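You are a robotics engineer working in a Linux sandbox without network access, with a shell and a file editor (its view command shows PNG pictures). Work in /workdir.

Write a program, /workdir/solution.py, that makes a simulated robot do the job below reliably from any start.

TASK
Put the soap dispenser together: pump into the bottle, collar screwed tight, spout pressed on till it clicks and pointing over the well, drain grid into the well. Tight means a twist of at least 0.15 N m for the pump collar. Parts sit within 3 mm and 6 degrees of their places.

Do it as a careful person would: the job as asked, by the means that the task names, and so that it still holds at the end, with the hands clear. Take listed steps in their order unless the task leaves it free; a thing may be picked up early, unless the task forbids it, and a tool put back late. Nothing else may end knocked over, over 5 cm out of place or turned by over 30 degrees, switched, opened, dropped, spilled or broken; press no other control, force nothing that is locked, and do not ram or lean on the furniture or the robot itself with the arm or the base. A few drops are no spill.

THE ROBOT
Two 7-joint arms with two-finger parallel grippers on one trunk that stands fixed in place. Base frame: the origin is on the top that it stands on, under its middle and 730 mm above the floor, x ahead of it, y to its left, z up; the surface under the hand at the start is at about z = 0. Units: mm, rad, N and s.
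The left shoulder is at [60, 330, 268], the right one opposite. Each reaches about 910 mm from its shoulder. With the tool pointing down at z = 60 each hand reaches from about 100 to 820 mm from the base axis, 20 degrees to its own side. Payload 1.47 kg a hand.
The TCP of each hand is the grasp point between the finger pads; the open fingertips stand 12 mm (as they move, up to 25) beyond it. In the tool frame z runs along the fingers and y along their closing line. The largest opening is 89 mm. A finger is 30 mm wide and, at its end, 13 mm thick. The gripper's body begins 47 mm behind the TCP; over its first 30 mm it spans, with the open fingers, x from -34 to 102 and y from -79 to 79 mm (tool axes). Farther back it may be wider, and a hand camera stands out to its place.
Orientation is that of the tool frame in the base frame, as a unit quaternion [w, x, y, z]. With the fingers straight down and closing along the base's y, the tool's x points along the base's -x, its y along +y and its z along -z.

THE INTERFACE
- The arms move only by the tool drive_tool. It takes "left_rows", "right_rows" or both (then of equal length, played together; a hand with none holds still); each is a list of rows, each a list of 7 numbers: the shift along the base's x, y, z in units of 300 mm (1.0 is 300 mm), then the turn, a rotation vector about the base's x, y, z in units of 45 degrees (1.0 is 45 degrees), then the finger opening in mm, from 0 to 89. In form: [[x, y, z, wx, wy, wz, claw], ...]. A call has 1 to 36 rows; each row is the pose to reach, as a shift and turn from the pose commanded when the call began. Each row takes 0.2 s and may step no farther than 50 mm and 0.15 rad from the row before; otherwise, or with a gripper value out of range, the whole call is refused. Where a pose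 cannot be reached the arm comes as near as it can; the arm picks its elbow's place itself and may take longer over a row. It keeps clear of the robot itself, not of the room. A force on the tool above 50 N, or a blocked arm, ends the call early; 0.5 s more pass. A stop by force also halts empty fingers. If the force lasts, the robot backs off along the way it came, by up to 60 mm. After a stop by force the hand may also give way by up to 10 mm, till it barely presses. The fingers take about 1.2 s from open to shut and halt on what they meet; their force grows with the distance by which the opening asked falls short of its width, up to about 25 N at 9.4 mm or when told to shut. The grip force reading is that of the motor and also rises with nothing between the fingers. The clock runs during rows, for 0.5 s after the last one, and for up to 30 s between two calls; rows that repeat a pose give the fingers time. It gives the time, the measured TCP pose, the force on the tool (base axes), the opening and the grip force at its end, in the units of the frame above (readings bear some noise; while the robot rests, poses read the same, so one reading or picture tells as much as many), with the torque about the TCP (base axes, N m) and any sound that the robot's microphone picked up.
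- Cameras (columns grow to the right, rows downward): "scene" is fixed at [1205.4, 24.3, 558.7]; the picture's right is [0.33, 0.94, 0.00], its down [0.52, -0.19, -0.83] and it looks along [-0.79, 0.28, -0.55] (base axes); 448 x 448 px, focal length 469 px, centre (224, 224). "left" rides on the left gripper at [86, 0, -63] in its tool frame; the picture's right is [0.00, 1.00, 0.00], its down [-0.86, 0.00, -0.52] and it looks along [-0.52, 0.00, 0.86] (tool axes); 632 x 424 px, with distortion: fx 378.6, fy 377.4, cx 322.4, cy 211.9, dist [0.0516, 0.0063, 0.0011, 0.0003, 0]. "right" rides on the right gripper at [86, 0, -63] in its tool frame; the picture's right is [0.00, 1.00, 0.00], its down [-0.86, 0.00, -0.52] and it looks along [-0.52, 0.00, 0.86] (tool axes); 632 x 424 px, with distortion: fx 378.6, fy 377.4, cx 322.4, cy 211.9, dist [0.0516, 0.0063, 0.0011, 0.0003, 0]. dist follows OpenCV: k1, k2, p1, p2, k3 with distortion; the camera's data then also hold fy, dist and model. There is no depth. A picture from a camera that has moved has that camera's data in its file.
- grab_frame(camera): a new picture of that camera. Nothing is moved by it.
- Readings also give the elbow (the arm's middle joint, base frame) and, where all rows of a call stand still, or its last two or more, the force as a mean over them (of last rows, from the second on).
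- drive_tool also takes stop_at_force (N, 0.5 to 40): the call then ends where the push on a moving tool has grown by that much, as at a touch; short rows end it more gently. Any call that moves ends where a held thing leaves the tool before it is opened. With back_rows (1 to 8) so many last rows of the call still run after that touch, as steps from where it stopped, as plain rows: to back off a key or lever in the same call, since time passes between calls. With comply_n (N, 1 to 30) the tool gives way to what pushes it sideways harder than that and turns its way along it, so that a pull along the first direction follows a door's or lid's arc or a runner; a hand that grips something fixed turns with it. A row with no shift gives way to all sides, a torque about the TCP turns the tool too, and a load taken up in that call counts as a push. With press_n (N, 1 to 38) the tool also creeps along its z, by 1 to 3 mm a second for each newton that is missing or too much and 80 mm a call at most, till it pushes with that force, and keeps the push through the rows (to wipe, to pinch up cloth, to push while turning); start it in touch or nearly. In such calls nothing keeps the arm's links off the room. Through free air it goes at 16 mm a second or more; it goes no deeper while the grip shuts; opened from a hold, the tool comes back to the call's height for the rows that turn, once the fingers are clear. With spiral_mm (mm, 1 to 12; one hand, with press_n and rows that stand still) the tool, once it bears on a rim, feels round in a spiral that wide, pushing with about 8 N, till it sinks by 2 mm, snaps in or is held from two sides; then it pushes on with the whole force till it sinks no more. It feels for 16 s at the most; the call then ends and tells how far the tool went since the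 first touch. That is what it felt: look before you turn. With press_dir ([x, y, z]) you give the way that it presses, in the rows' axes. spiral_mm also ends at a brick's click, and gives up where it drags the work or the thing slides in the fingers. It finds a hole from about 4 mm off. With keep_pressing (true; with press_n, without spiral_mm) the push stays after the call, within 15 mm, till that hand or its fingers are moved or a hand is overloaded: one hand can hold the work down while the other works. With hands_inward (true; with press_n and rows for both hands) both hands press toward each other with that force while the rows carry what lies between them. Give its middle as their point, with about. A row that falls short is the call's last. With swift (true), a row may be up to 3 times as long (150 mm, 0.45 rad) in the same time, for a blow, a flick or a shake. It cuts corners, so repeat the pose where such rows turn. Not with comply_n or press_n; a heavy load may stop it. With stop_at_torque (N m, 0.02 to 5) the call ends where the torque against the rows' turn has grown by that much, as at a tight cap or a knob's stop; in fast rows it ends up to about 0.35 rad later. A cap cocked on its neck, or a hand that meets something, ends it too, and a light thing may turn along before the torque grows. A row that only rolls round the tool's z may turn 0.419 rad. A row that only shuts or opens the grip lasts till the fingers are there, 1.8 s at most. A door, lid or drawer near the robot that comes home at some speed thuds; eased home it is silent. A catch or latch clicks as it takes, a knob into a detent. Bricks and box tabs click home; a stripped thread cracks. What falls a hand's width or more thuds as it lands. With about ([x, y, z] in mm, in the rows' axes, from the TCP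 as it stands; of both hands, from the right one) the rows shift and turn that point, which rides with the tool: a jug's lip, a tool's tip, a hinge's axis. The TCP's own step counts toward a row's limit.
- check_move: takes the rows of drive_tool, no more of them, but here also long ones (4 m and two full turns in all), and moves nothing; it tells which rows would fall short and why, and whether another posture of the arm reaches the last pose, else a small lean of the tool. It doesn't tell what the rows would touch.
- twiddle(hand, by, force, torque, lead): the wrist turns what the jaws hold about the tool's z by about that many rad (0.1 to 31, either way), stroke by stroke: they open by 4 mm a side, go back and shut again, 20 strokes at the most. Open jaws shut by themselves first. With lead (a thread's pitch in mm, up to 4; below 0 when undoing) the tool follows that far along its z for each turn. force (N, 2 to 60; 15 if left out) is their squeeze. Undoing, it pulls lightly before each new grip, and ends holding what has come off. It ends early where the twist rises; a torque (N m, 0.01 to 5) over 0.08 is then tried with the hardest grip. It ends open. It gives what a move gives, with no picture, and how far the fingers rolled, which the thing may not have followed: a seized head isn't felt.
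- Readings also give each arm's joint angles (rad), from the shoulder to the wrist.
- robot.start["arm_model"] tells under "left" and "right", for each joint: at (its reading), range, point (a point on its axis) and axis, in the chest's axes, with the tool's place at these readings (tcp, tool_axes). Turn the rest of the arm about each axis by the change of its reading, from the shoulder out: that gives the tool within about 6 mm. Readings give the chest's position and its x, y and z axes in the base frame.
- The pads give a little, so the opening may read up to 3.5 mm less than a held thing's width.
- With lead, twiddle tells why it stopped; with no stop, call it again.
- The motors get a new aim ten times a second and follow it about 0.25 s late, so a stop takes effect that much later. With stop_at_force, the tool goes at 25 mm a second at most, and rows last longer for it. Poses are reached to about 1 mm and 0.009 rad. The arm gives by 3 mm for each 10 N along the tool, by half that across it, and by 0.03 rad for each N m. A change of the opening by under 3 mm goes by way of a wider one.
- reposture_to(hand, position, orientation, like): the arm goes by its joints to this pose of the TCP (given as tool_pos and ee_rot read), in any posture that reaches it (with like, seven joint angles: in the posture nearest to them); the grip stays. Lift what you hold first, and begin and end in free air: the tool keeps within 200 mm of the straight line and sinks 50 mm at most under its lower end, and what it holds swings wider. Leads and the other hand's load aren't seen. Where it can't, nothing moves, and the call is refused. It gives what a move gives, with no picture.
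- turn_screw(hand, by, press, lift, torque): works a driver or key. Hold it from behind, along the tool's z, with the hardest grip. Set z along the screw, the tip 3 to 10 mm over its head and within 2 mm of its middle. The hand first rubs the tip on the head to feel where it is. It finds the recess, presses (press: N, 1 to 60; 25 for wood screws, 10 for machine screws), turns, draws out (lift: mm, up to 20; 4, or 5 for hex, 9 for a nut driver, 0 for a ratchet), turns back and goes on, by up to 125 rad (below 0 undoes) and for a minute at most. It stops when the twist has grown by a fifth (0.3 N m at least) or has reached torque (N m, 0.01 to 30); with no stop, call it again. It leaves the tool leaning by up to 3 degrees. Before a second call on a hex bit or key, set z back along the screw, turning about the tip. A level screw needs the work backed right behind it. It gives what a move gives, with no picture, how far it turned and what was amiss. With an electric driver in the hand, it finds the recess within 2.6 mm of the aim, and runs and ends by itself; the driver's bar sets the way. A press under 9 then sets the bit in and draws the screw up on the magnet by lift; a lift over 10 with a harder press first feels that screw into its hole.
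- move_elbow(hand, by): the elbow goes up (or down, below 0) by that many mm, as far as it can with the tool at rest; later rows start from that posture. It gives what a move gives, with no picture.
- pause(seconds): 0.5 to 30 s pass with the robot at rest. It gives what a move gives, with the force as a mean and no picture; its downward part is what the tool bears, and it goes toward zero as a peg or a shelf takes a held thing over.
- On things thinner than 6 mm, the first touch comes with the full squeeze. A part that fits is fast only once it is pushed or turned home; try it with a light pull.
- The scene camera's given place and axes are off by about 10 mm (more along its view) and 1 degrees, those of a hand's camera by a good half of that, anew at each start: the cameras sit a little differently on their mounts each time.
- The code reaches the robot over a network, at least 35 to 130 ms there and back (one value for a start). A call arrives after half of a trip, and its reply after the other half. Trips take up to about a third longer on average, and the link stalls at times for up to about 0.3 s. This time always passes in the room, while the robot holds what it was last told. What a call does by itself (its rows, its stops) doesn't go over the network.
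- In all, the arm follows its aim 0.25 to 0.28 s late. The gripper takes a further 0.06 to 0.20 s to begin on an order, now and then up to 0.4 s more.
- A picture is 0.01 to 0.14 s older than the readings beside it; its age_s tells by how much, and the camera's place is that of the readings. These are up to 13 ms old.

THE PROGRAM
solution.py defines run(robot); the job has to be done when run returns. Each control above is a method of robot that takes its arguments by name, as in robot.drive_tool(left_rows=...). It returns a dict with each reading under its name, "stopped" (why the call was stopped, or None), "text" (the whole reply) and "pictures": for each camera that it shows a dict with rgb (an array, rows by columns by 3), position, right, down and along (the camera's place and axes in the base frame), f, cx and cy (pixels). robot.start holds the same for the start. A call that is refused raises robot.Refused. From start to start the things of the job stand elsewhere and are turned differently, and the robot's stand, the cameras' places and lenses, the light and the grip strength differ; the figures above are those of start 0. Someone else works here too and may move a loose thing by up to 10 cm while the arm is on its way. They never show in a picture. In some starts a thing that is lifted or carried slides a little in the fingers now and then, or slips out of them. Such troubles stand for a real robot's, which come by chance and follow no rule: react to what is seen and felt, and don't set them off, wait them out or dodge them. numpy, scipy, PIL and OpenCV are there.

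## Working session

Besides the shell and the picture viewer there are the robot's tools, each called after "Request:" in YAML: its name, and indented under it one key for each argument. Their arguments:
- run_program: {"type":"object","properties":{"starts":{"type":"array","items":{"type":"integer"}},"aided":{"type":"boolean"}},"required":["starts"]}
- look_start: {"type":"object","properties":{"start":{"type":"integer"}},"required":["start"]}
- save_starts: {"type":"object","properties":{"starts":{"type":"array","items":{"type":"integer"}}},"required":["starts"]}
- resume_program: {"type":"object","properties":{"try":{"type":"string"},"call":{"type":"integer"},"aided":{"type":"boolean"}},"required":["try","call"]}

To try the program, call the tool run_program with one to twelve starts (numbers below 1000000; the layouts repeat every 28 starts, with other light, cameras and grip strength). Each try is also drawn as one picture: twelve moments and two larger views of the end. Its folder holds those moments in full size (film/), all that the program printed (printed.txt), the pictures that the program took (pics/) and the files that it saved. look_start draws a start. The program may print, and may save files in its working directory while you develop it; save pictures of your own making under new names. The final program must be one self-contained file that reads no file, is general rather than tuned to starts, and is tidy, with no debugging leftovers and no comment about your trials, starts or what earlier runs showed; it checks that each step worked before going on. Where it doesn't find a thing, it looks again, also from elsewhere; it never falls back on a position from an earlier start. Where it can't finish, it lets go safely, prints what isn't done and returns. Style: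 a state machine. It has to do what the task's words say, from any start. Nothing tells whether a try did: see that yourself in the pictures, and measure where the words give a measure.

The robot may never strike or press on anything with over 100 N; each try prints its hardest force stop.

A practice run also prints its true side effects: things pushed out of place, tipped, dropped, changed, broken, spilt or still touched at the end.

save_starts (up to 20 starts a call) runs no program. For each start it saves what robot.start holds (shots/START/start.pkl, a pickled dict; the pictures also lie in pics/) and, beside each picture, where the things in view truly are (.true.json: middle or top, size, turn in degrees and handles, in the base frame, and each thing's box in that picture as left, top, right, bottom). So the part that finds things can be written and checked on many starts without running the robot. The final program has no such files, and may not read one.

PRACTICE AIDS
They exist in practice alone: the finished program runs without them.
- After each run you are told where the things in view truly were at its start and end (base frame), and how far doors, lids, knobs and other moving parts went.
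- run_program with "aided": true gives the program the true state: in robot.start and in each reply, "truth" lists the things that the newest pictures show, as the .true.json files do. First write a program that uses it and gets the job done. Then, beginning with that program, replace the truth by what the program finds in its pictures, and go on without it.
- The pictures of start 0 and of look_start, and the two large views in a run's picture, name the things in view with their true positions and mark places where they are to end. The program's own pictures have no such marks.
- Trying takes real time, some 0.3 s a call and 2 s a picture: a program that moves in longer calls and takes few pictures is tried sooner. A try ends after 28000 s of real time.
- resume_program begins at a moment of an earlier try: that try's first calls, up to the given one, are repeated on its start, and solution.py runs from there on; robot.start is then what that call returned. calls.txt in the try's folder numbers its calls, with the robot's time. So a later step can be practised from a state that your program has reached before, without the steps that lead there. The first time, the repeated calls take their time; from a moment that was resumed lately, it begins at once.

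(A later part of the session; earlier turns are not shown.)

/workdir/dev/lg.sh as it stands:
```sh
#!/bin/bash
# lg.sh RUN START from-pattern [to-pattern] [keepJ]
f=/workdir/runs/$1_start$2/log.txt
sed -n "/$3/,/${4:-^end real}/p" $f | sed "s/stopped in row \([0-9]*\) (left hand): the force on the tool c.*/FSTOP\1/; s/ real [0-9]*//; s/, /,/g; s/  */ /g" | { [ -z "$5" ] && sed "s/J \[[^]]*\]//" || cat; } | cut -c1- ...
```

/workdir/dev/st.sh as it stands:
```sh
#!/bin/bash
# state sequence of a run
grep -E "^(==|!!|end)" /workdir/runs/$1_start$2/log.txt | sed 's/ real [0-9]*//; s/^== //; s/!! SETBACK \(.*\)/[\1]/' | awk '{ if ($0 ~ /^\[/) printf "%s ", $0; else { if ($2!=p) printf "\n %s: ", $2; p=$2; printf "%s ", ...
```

Request:
run_program:
  starts: [12,13,14,15,16,17,18,19,20,21,22,23]
  aided: true

```text
start 12: the program ran to its end; ended at 495 s after 157 calls; force stops 0; side effects: none; picture: runs/022_start12/film.png
truly, at the start (base frame, mm): soap dispenser middle [591.0, 317.0, 53.0], turned 83.0 degrees; soap pump middle [620.0, 68.0, 73.0], turned 123.0 degrees; drain grid middle [605.0, 516.0, 17.0], turned 83.0 degrees; pump collar middle [707.0, -22.0, 9.0], turned 67.0 degrees; pump spout middle [759.0, 166.0, 12.0], turned 103.0 degrees; egg middle [418.0, 317.0, 26.0], turned 77.0 degrees; egg middle [418.0, 267.0, 26.0], turned 77.0 degrees; side plate middle [420.0, 300.0, 10.0], turned 90.0 degrees; measuring jug middle [200.0, -20.0, 73.0], turned -120.0 degrees; tea towel middle [452.0, -20.0, 3.0]; spray bottle trigger middle [502.0, -341.0, 225.0], turned to -0.0 degrees (shut 0.0, open 20.0); pump holder middle [620.0, 68.0, 48.0], turned 123.0 degrees; mug middle [170.0, 220.0, 48.0], turned -130.0 degrees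; spray bottle middle [470.0, -360.0, 135.0], turned -150.0 degrees; kitchen scale middle [240.0, -280.0, 9.0], turned -90.0 degrees
truly, at the end (base frame, mm): soap dispenser middle [595.0, 317.0, 53.0], turned 78.0 degrees; soap pump middle [582.0, 260.0, 81.0], turned 138.0 degrees; drain grid middle [606.0, 354.0, 25.0], turned 78.0 degrees; pump collar middle [582.0, 260.0, 102.0], turned 79.0 degrees; pump spout middle [587.0, 282.0, 150.0], turned 77.0 degrees; spray bottle trigger middle [502.0, -341.0, 225.0], turned to -0.0 degrees (shut 0.0, open 20.0); spray bottle middle [470.0, -360.0, 135.0], turned -150.0 degrees; egg middle [418.0, 317.0, 26.0], turned 77.0 degrees; egg middle [418.0, 267.0, 26.0], turned 77.0 degrees; pump holder middle [620.0, 68.0, 48.0], turned 123.0 degrees; side plate middle [420.0, 300.0, 10.0], turned 90.0 degrees; kitchen scale middle [240.0, -280.0, 9.0], turned -90.0 degrees
truly, parts that move: spray bottle trigger turns from 0 (shut) to 20 (open) degrees: -0 at the start, -0 to -0 on the way, -0 at the end

start 13: the program ran to its end; ended at 433 s after 129 calls; force stops 0; side effects: none; picture: runs/022_start13/film.png
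truly, at the start (base frame, mm): soap dispenser middle [598.0, 264.0, 53.0], turned 99.0 degrees; soap pump middle [621.0, 59.0, 73.0], turned 59.0 degrees; drain grid middle [730.0, 389.0, 17.0], turned 98.0 degrees; pump collar middle [622.0, -44.0, 9.0], turned 79.0 degrees; pump spout middle [724.0, 267.0, 12.0], turned 112.0 degrees; egg middle [418.0, 317.0, 26.0], turned 77.0 degrees; egg middle [418.0, 267.0, 26.0], turned 77.0 degrees; side plate middle [420.0, 300.0, 10.0], turned 90.0 degrees; pump holder middle [621.0, 59.0, 48.0], turned 59.0 degrees; tea towel middle [452.0, -20.0, 3.0]; mug middle [170.0, 220.0, 48.0], turned -130.0 degrees; measuring jug middle [200.0, -20.0, 73.0], turned -120.0 degrees
truly, at the end (base frame, mm): soap dispenser middle [601.0, 264.0, 53.0], turned 94.0 degrees; soap pump middle [605.0, 206.0, 81.0], turned 79.0 degrees; drain grid middle [598.0, 301.0, 25.0], turned 94.0 degrees; pump collar middle [605.0, 206.0, 102.0], turned 117.0 degrees; pump spout middle [604.0, 228.0, 150.0], turned 94.0 degrees; spray bottle trigger middle [502.0, -341.0, 225.0], turned to -0.0 degrees (shut 0.0, open 20.0); spray bottle middle [470.0, -360.0, 135.0], turned -150.0 degrees; egg middle [418.0, 317.0, 26.0], turned 77.0 degrees; egg middle [418.0, 267.0, 26.0], turned 77.0 degrees; side plate middle [420.0, 300.0, 10.0], turned 90.0 degrees; pump holder middle [621.0, 59.0, 48.0], turned 59.0 degrees; kitchen scale middle [240.0, -280.0, 9.0], turned -90.0 degrees; measuring jug middle [200.0, -20.0, 73.0], turned -120.0 degrees
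truly, parts that move: spray bottle trigger turns from 0 (shut) to 20 (open) degrees: -0 at the start, -0 to -0 on the way, -0 at the end

start 14: the program ran to its end; ended at 406 s after 133 calls; force stops 0; side effects: none; picture: runs/022_start14/film.png
truly, at the start (base frame, mm): soap dispenser middle [616.0, 282.0, 53.0], turned 85.0 degrees; soap pump middle [652.0, 80.0, 73.0], turned 79.0 degrees; drain grid middle [684.0, 506.0, 17.0], turned 116.0 degrees; pump collar middle [755.0, 67.0, 9.0], turned 93.0 degrees; pump spout middle [711.0, 184.0, 12.0], turned 106.0 degrees; tea towel middle [452.0, -20.0, 3.0]; egg middle [418.0, 267.0, 26.0], turned 77.0 degrees; egg middle [418.0, 317.0, 26.0], turned 77.0 degrees; pump holder middle [652.0, 80.0, 48.0], turned 79.0 degrees; side plate middle [420.0, 300.0, 10.0], turned 90.0 degrees; measuring jug middle [200.0, -20.0, 73.0], turned -120.0 degrees; mug middle [170.0, 220.0, 48.0], turned -130.0 degrees; spray bottle middle [470.0, -360.0, 135.0], turned -150.0 degrees
truly, at the end (base frame, mm): soap dispenser middle [616.0, 282.0, 53.0], turned 84.0 degrees; soap pump middle [610.0, 224.0, 81.0], turned 83.0 degrees; drain grid middle [619.0, 320.0, 25.0], turned 84.0 degrees; pump collar middle [610.0, 224.0, 102.0], turned 111.0 degrees; pump spout middle [612.0, 246.0, 150.0], turned 85.0 degrees; spray bottle trigger middle [502.0, -342.0, 225.0], turned to -0.0 degrees (shut 0.0, open 20.0); spray bottle middle [470.0, -360.0, 135.0], turned -150.0 degrees; egg middle [418.0, 317.0, 26.0], turned 77.0 degrees; pump holder middle [652.0, 80.0, 48.0], turned 79.0 degrees; egg middle [418.0, 267.0, 26.0], turned 77.0 degrees; side plate middle [420.0, 300.0, 10.0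], turned 90.0 degrees; kitchen scale middle [240.0, -280.0, 9.0], turned -90.0 degrees; measuring jug middle [200.0, -20.0, 73.0], turned -120.0 degrees
truly, parts that move: spray bottle trigger turns from 0 (shut) to 20 (open) degrees: -0 at the start, -0 to -0 on the way, -0 at the end

start 15: the program ran to its end; ended at 409 s after 136 calls; force stops 0; side effects: none; picture: runs/022_start15/film.png
truly, at the start (base frame, mm): soap dispenser middle [615.0, 282.0, 53.0], turned 93.0 degrees; soap pump middle [706.0, 85.0, 73.0], turned 112.0 degrees; drain grid middle [661.0, 479.0, 17.0], turned 110.0 degrees; pump collar middle [613.0, -17.0, 9.0], turned 67.0 degrees; pump spout middle [617.0, 114.0, 12.0], turned 81.0 degrees; tea towel middle [452.0, -20.0, 3.0]; egg middle [418.0, 317.0, 26.0], turned 77.0 degrees; egg middle [418.0, 267.0, 26.0], turned 77.0 degrees; side plate middle [420.0, 300.0, 10.0], turned 90.0 degrees; measuring jug middle [200.0, -20.0, 73.0], turned -120.0 degrees; pump holder middle [706.0, 85.0, 48.0], turned 112.0 degrees; mug middle [170.0, 220.0, 48.0], turned -130.0 degrees; spray bottle middle [470.0, -360.0, 135.0], turned -150.0 degrees; kitchen scale middle [240.0, -280.0, 9.0], turned -90.0 degrees
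truly, at the end (base frame, mm): soap dispenser middle [615.0, 282.0, 53.0], turned 92.0 degrees; soap pump middle [617.0, 224.0, 81.0], turned 122.0 degrees; drain grid middle [614.0, 320.0, 25.0], turned 92.0 degrees; pump collar middle [617.0, 224.0, 102.0], turned 74.0 degrees; pump spout middle [616.0, 246.0, 150.0], turned 92.0 degrees; spray bottle trigger middle [502.0, -342.0, 225.0], turned to -0.0 degrees (shut 0.0, open 20.0); spray bottle middle [470.0, -360.0, 135.0], turned -150.0 degrees; egg middle [418.0, 317.0, 26.0], turned 77.0 degrees; pump holder middle [706.0, 85.0, 48.0], turned 112.0 degrees; egg middle [418.0, 267.0, 26.0], turned 77.0 degrees; side plate middle [420.0, 300.0, 10.0], turned 90.0 degrees; kitchen scale middle [240.0, -280.0, 9.0], turned -90.0 degrees; measuring jug middle [200.0, -20.0, 73.0], turned -120.0 degrees
truly, parts that move: spray bottle trigger turns from 0 (shut) to 20 (open) degrees: -0 at the start, -0 to -0 on the way, -0 at the end

start 16: the program ran to its end; ended at 1101 s after 334 calls; force stops 0; side effects: none; picture: runs/022_start16/film.png
truly, at the start (base frame, mm): soap dispenser middle [595.0, 274.0, 53.0], turned 82.0 degrees; soap pump middle [686.0, 87.0, 73.0], turned 112.0 degrees; drain grid middle [602.0, 469.0, 17.0], turned 90.0 degrees; pump collar middle [683.0, -2.0, 9.0], turned 110.0 degrees; pump spout middle [748.0, 195.0, 12.0], turned 87.0 degrees; tea towel middle [452.0, -20.0, 3.0]; pump holder middle [686.0, 87.0, 48.0], turned 112.0 degrees; egg middle [418.0, 317.0, 26.0], turned 77.0 degrees; egg middle [418.0, 267.0, 26.0], turned 77.0 degrees; side plate middle [420.0, 300.0, 10.0], turned 90.0 degrees; measuring jug middle [200.0, -20.0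, 73.0], turned -120.0 degrees; mug middle [170.0, 220.0, 48.0], turned -130.0 degrees
truly, at the end (base frame, mm): soap dispenser middle [596.0, 274.0, 53.0], turned 81.0 degrees; soap pump middle [586.0, 217.0, 81.0], turned 110.0 degrees; drain grid middle [602.0, 312.0, 25.0], turned 81.0 degrees; pump collar middle [586.0, 217.0, 102.0], turned 100.0 degrees; pump spout middle [589.0, 239.0, 150.0], turned 81.0 degrees; spray bottle trigger middle [502.0, -342.0, 225.0], turned to -0.0 degrees (shut 0.0, open 20.0); spray bottle middle [470.0, -360.0, 135.0], turned -150.0 degrees; pump holder middle [686.0, 87.0, 48.0], turned 112.0 degrees; egg middle [418.0, 317.0, 26.0], turned 77.0 degrees; egg middle [418.0, 267.0, 26.0], turned 77.0 degrees; side plate middle [420.0, 300.0, 10.0], turned 90.0 degrees; kitchen scale middle [240.0, -280.0, 9.0], turned -90.0 degrees; measuring jug middle [200.0, -20.0, 73.0], turned -120.0 degrees
truly, parts that move: spray bottle trigger turns from 0 (shut) to 20 (open) degrees: -0 at the start, -0 to -0 on the way, -0 at the end
Setback: the collar is not where it was
Setback: the arm was stopped: the held thing left the tool
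The collar has slipped out of the fingers.
Setback: the collar was laid down to be taken anew
Setback: the arm was stopped: out of reach
Setback: the arm was stopped: out of reach
Setback: the arm was stopped: out of reach
Setback: the arm was stopped: out of reach
Setback: the collar was laid down to be taken anew
Setback: the collar was laid down to be taken anew
Setback: the dispenser is not where it was
Setback: the dispenser is not where it was
Setback: the dispenser is not where it was
Setback: the dispenser is not where it was
Setback: the collar was laid down to be taken anew
Setback: the dispenser is not where it was

start 17: the program ran to its end; ended at 495 s after 155 calls; force stops 0; side effects: none; picture: runs/022_start17/film.png
truly, at the start (base frame, mm): soap dispenser middle [592.0, 353.0, 53.0], turned 89.0 degrees; soap pump middle [635.0, 173.0, 73.0], turned 78.0 degrees; drain grid middle [717.0, 375.0, 17.0], turned 110.0 degrees; pump collar middle [590.0, 80.0, 9.0], turned 91.0 degrees; pump spout middle [753.0, 185.0, 12.0], turned 85.0 degrees; egg middle [418.0, 317.0, 26.0], turned 77.0 degrees; side plate middle [420.0, 300.0, 10.0], turned 90.0 degrees; egg middle [418.0, 267.0, 26.0], turned 77.0 degrees; tea towel middle [452.0, -20.0, 3.0]; measuring jug middle [200.0, -20.0, 73.0], turned -120.0 degrees; pump holder middle [635.0, 173.0, 48.0], turned 78.0 degrees; mug middle [170.0, 220.0, 48.0], turned -130.0 degrees; spray bottle middle [470.0, -360.0, 135.0], turned -150.0 degrees
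truly, at the end (base frame, mm): soap dispenser middle [595.0, 353.0, 53.0], turned 85.0 degrees; soap pump middle [590.0, 295.0, 81.0], turned 85.0 degrees; drain grid middle [599.0, 391.0, 25.0], turned 85.0 degrees; pump collar middle [590.0, 295.0, 102.0], turned 150.0 degrees; pump spout middle [592.0, 317.0, 150.0], turned 85.0 degrees; spray bottle trigger middle [502.0, -342.0, 225.0], turned to -0.0 degrees (shut 0.0, open 20.0); pump holder middle [635.0, 173.0, 48.0], turned 78.0 degrees; spray bottle middle [470.0, -360.0, 135.0], turned -150.0 degrees; egg middle [418.0, 317.0, 26.0], turned 77.0 degrees; egg middle [418.0, 267.0, 26.0], turned 77.0 degrees; side plate middle [420.0, 300.0, 10.0], turned 90.0 degrees; kitchen scale middle [240.0, -280.0, 9.0], turned -90.0 degrees; measuring jug middle [200.0, -20.0, 73.0], turned -120.0 degrees
truly, parts that move: spray bottle trigger turns from 0 (shut) to 20 (open) degrees: -0 at the start, -0 to -0 on the way, -0 at the end
Setback: the grid is not where it was

start 18: the program ran to its end; ended at 448 s after 135 calls; force stops 0; side effects: none; picture: runs/022_start18/film.png
truly, at the start (base frame, mm): soap dispenser middle [590.0, 351.0, 53.0], turned 85.0 degrees; soap pump middle [650.0, 126.0, 73.0], turned 93.0 degrees; drain grid middle [711.0, 429.0, 17.0], turned 79.0 degrees; pump collar middle [706.0, -35.0, 9.0], turned 67.0 degrees; pump spout middle [686.0, 247.0, 12.0], turned 76.0 degrees; egg middle [418.0, 317.0, 26.0], turned 77.0 degrees; tea towel middle [452.0, -20.0, 3.0]; egg middle [418.0, 267.0, 26.0], turned 77.0 degrees; side plate middle [420.0, 300.0, 10.0], turned 90.0 degrees; pump holder middle [650.0, 126.0, 48.0], turned 93.0 degrees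; measuring jug middle [200.0, -20.0, 73.0], turned -120.0 degrees; mug middle [170.0, 220.0, 48.0], turned -130.0 degrees
truly, at the end (base frame, mm): soap dispenser middle [592.0, 351.0, 53.0], turned 84.0 degrees; soap pump middle [585.0, 293.0, 81.0], turned 98.0 degrees; drain grid middle [597.0, 389.0, 25.0], turned 83.0 degrees; pump collar middle [585.0, 293.0, 102.0], turned 89.0 degrees; pump spout middle [587.0, 316.0, 150.0], turned 83.0 degrees; spray bottle trigger middle [502.0, -342.0, 225.0], turned to -0.0 degrees (shut 0.0, open 20.0); pump holder middle [650.0, 126.0, 48.0], turned 93.0 degrees; spray bottle middle [470.0, -360.0, 135.0], turned -150.0 degrees; egg middle [418.0, 317.0, 26.0], turned 77.0 degrees; egg middle [418.0, 267.0, 26.0], turned 77.0 degrees; side plate middle [420.0, 300.0, 10.0], turned 90.0 degrees; kitchen scale middle [240.0, -280.0, 9.0], turned -90.0 degrees; measuring jug middle [200.0, -20.0, 73.0], turned -120.0 degrees
truly, parts that move: spray bottle trigger turns from 0 (shut) to 20 (open) degrees: -0 at the start, -0 to -0 on the way, -0 at the end

start 19: the program ran to its end; ended at 403 s after 136 calls; force stops 0; side effects: none; picture: runs/022_start19/film.png
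truly, at the start (base frame, mm): soap dispenser middle [603.0, 281.0, 53.0], turned 85.0 degrees; soap pump middle [715.0, 93.0, 73.0], turned 81.0 degrees; drain grid middle [664.0, 503.0, 17.0], turned 108.0 degrees; pump collar middle [668.0, -11.0, 9.0], turned 58.0 degrees; pump spout middle [709.0, 183.0, 12.0], turned 92.0 degrees; egg middle [418.0, 317.0, 26.0], turned 77.0 degrees; egg middle [418.0, 267.0, 26.0], turned 77.0 degrees; spray bottle trigger middle [502.0, -342.0, 225.0], turned to -0.0 degrees (shut 0.0, open 20.0); side plate middle [420.0, 300.0, 10.0], turned 90.0 degrees; tea towel middle [452.0, -20.0, 3.0]; pump holder middle [715.0, 93.0, 48.0], turned 81.0 degrees; spray bottle middle [470.0, -360.0, 135.0], turned -150.0 degrees; measuring jug middle [200.0, -20.0, 73.0], turned -120.0 degrees; mug middle [170.0, 220.0, 48.0], turned -130.0 degrees
truly, at the end (base frame, mm): soap dispenser middle [603.0, 280.0, 53.0], turned 85.0 degrees; soap pump middle [599.0, 222.0, 81.0], turned 86.0 degrees; drain grid middle [606.0, 318.0, 25.0], turned 86.0 degrees; pump collar middle [598.0, 223.0, 102.0], turned 105.0 degrees; pump spout middle [600.0, 245.0, 150.0], turned 85.0 degrees; spray bottle trigger middle [502.0, -342.0, 225.0], turned to -0.0 degrees (shut 0.0, open 20.0); spray bottle middle [470.0, -360.0, 135.0], turned -150.0 degrees; pump holder middle [715.0, 93.0, 48.0], turned 81.0 degrees; egg middle [418.0, 317.0, 26.0], turned 77.0 degrees; egg middle [418.0, 267.0, 26.0], turned 77.0 degrees; side plate middle [420.0, 300.0, 10.0], turned 90.0 degrees; kitchen scale middle [240.0, -280.0, 9.0], turned -90.0 degrees; measuring jug middle [200.0, -20.0, 73.0], turned -120.0 degrees
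truly, parts that move: spray bottle trigger turns from 0 (shut) to 20 (open) degrees: -0 at the start, -0 to -0 on the way, -0 at the end

start 20: the program ran to its end; ended at 472 s after 146 calls; force stops 0; side effects: none; picture: runs/022_start20/film.png
truly, at the start (base frame, mm): soap dispenser middle [617.0, 356.0, 53.0], turned 89.0 degrees; soap pump middle [660.0, 90.0, 73.0], turned 101.0 degrees; drain grid middle [741.0, 404.0, 17.0], turned 94.0 degrees; pump collar middle [590.0, -18.0, 9.0], turned 88.0 degrees; pump spout middle [704.0, 246.0, 12.0], turned 86.0 degrees; egg middle [418.0, 317.0, 26.0], turned 77.0 degrees; egg middle [418.0, 267.0, 26.0], turned 77.0 degrees; side plate middle [420.0, 300.0, 10.0], turned 90.0 degrees; tea towel middle [452.0, -20.0, 3.0]; pump holder middle [660.0, 90.0, 48.0], turned 101.0 degrees; measuring jug middle [200.0, -20.0, 73.0], turned -120.0 degrees; spray bottle middle [470.0, -360.0, 135.0], turned -150.0 degrees; mug middle [170.0, 220.0, 48.0], turned -130.0 degrees
truly, at the end (base frame, mm): soap dispenser middle [618.0, 355.0, 53.0], turned 85.0 degrees; soap pump middle [613.0, 297.0, 81.0], turned 115.0 degrees; drain grid middle [622.0, 393.0, 25.0], turned 84.0 degrees; pump collar middle [613.0, 297.0, 102.0], turned 117.0 degrees; pump spout middle [615.0, 320.0, 150.0], turned 85.0 degrees; spray bottle trigger middle [502.0, -342.0, 225.0], turned to -0.0 degrees (shut 0.0, open 20.0); spray bottle middle [470.0, -360.0, 135.0], turned -150.0 degrees; pump holder middle [660.0, 90.0, 48.0], turned 101.0 degrees; egg middle [418.0, 317.0, 26.0], turned 77.0 degrees; egg middle [418.0, 267.0, 26.0], turned 77.0 degrees; side plate middle [420.0, 300.0, 10.0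], turned 90.0 degrees; kitchen scale middle [240.0, -280.0, 9.0], turned -90.0 degrees; measuring jug middle [200.0, -20.0, 73.0], turned -120.0 degrees
truly, parts that move: spray bottle trigger turns from 0 (shut) to 20 (open) degrees: -0 at the start, -0 to -0 on the way, -0 at the end
Setback: the dispenser is not where it was

start 21: the program ran to its end; ended at 460 s after 137 calls; force stops 0; side effects: none; picture: runs/022_start21/film.png
truly, at the start (base frame, mm): soap dispenser middle [597.0, 344.0, 53.0], turned 94.0 degrees; soap pump middle [670.0, 135.0, 73.0], turned 94.0 degrees; drain grid middle [724.0, 364.0, 17.0], turned 69.0 degrees; pump collar middle [749.0, 109.0, 9.0], turned 54.0 degrees; pump spout middle [748.0, 238.0, 12.0], turned 78.0 degrees; tea towel middle [452.0, -20.0, 3.0]; egg middle [418.0, 317.0, 26.0], turned 77.0 degrees; side plate middle [420.0, 300.0, 10.0], turned 90.0 degrees; egg middle [418.0, 267.0, 26.0], turned 77.0 degrees; measuring jug middle [200.0, -20.0, 73.0], turned -120.0 degrees; spray bottle middle [470.0, -360.0, 135.0], turned -150.0 degrees; pump holder middle [670.0, 135.0, 48.0], turned 94.0 degrees; mug middle [170.0, 220.0, 48.0], turned -130.0 degrees
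truly, at the end (base frame, mm): soap dispenser middle [597.0, 344.0, 53.0], turned 94.0 degrees; soap pump middle [601.0, 286.0, 81.0], turned 101.0 degrees; drain grid middle [595.0, 382.0, 25.0], turned 94.0 degrees; pump collar middle [601.0, 286.0, 102.0], turned 39.0 degrees; pump spout middle [599.0, 309.0, 150.0], turned 94.0 degrees; spray bottle trigger middle [502.0, -341.0, 225.0], turned to -0.0 degrees (shut 0.0, open 20.0); pump holder middle [670.0, 135.0, 48.0], turned 94.0 degrees; spray bottle middle [470.0, -360.0, 135.0], turned -150.0 degrees; egg middle [418.0, 317.0, 26.0], turned 77.0 degrees; egg middle [418.0, 267.0, 26.0], turned 77.0 degrees; side plate middle [420.0, 300.0, 10.0], turned 90.0 degrees; kitchen scale middle [240.0, -280.0, 9.0], turned -90.0 degrees; measuring jug middle [200.0, -20.0, 73.0], turned -120.0 degrees
truly, parts that move: spray bottle trigger turns from 0 (shut) to 20 (open) degrees: -0 at the start, -0 to -0 on the way, -0 at the end

start 22: the program ran to its end; ended at 474 s after 149 calls; force stops 0; side effects: none; picture: runs/022_start22/film.png
truly, at the start (base frame, mm): soap dispenser middle [602.0, 319.0, 53.0], turned 91.0 degrees; soap pump middle [609.0, 100.0, 73.0], turned 88.0 degrees; drain grid middle [647.0, 507.0, 17.0], turned 91.0 degrees; pump collar middle [762.0, 74.0, 9.0], turned 76.0 degrees; pump spout middle [717.0, 324.0, 12.0], turned 62.0 degrees; spray bottle trigger middle [502.0, -342.0, 225.0], turned to -0.0 degrees (shut 0.0, open 20.0); spray bottle middle [470.0, -360.0, 135.0], turned -150.0 degrees; egg middle [418.0, 317.0, 26.0], turned 77.0 degrees; egg middle [418.0, 267.0, 26.0], turned 77.0 degrees; side plate middle [420.0, 300.0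, 10.0], turned 90.0 degrees; kitchen scale middle [240.0, -280.0, 9.0], turned -90.0 degrees
truly, at the end (base frame, mm): soap dispenser middle [602.0, 319.0, 53.0], turned 90.0 degrees; soap pump middle [603.0, 261.0, 81.0], turned 103.0 degrees; drain grid middle [600.0, 356.0, 25.0], turned 88.0 degrees; pump collar middle [602.0, 261.0, 102.0], turned 74.0 degrees; pump spout middle [603.0, 283.0, 150.0], turned 90.0 degrees; spray bottle trigger middle [502.0, -342.0, 225.0], turned to -0.0 degrees (shut 0.0, open 20.0); spray bottle middle [470.0, -360.0, 135.0], turned -150.0 degrees; pump holder middle [609.0, 100.0, 48.0], turned 88.0 degrees; egg middle [418.0, 317.0, 26.0], turned 77.0 degrees; egg middle [418.0, 267.0, 26.0], turned 77.0 degrees; side plate middle [420.0, 300.0, 10.0], turned 90.0 degrees; kitchen scale middle [240.0, -280.0, 9.0], turned -90.0 degrees
truly, parts that move: spray bottle trigger turns from 0 (shut) to 20 (open) degrees: -0 at the start, -0 to -0 on the way, -0 at the end
Setback: the grid is not where it was

start 23: the program ran to its end; ended at 499 s after 141 calls; force stops 0; side effects: none; picture: runs/022_start23/film.png
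truly, at the start (base frame, mm): soap dispenser middle [595.0, 330.0, 53.0], turned 95.0 degrees; soap pump middle [658.0, 100.0, 73.0], turned 75.0 degrees; drain grid middle [715.0, 357.0, 17.0], turned 86.0 degrees; pump collar middle [623.0, -12.0, 9.0], turned 84.0 degrees; pump spout middle [719.0, 227.0, 12.0], turned 83.0 degrees; egg middle [418.0, 317.0, 26.0], turned 77.0 degrees; measuring jug middle [200.0, -20.0, 73.0], turned -120.0 degrees; tea towel middle [452.0, -20.0, 3.0]; egg middle [418.0, 267.0, 26.0], turned 77.0 degrees; side plate middle [420.0, 300.0, 10.0], turned 90.0 degrees; pump holder middle [658.0, 100.0, 48.0], turned 75.0 degrees; spray bottle middle [470.0, -360.0, 135.0], turned -150.0 degrees; kitchen scale middle [240.0, -280.0, 9.0], turned -90.0 degrees; mug middle [170.0, 220.0, 48.0], turned -130.0 degrees
truly, at the end (base frame, mm): soap dispenser middle [595.0, 332.0, 53.0], turned 93.0 degrees; soap pump middle [599.0, 273.0, 81.0], turned 68.0 degrees; drain grid middle [593.0, 370.0, 25.0], turned 93.0 degrees; pump collar middle [599.0, 274.0, 102.0], turned 119.0 degrees; pump spout middle [598.0, 296.0, 150.0], turned 93.0 degrees; spray bottle trigger middle [502.0, -342.0, 225.0], turned to -0.0 degrees (shut 0.0, open 20.0); spray bottle middle [470.0, -360.0, 135.0], turned -150.0 degrees; pump holder middle [658.0, 100.0, 48.0], turned 75.0 degrees; egg middle [418.0, 317.0, 26.0], turned 77.0 degrees; egg middle [418.0, 267.0, 26.0], turned 77.0 degrees; side plate middle [420.0, 300.0, 10.0], turned 90.0 degrees; kitchen scale middle [240.0, -280.0, 9.0], turned -90.0 degrees
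truly, parts that move: spray bottle trigger turns from 0 (shut) to 20 (open) degrees: -0 at the start, -0 to -0 on the way, -0 at the end
```

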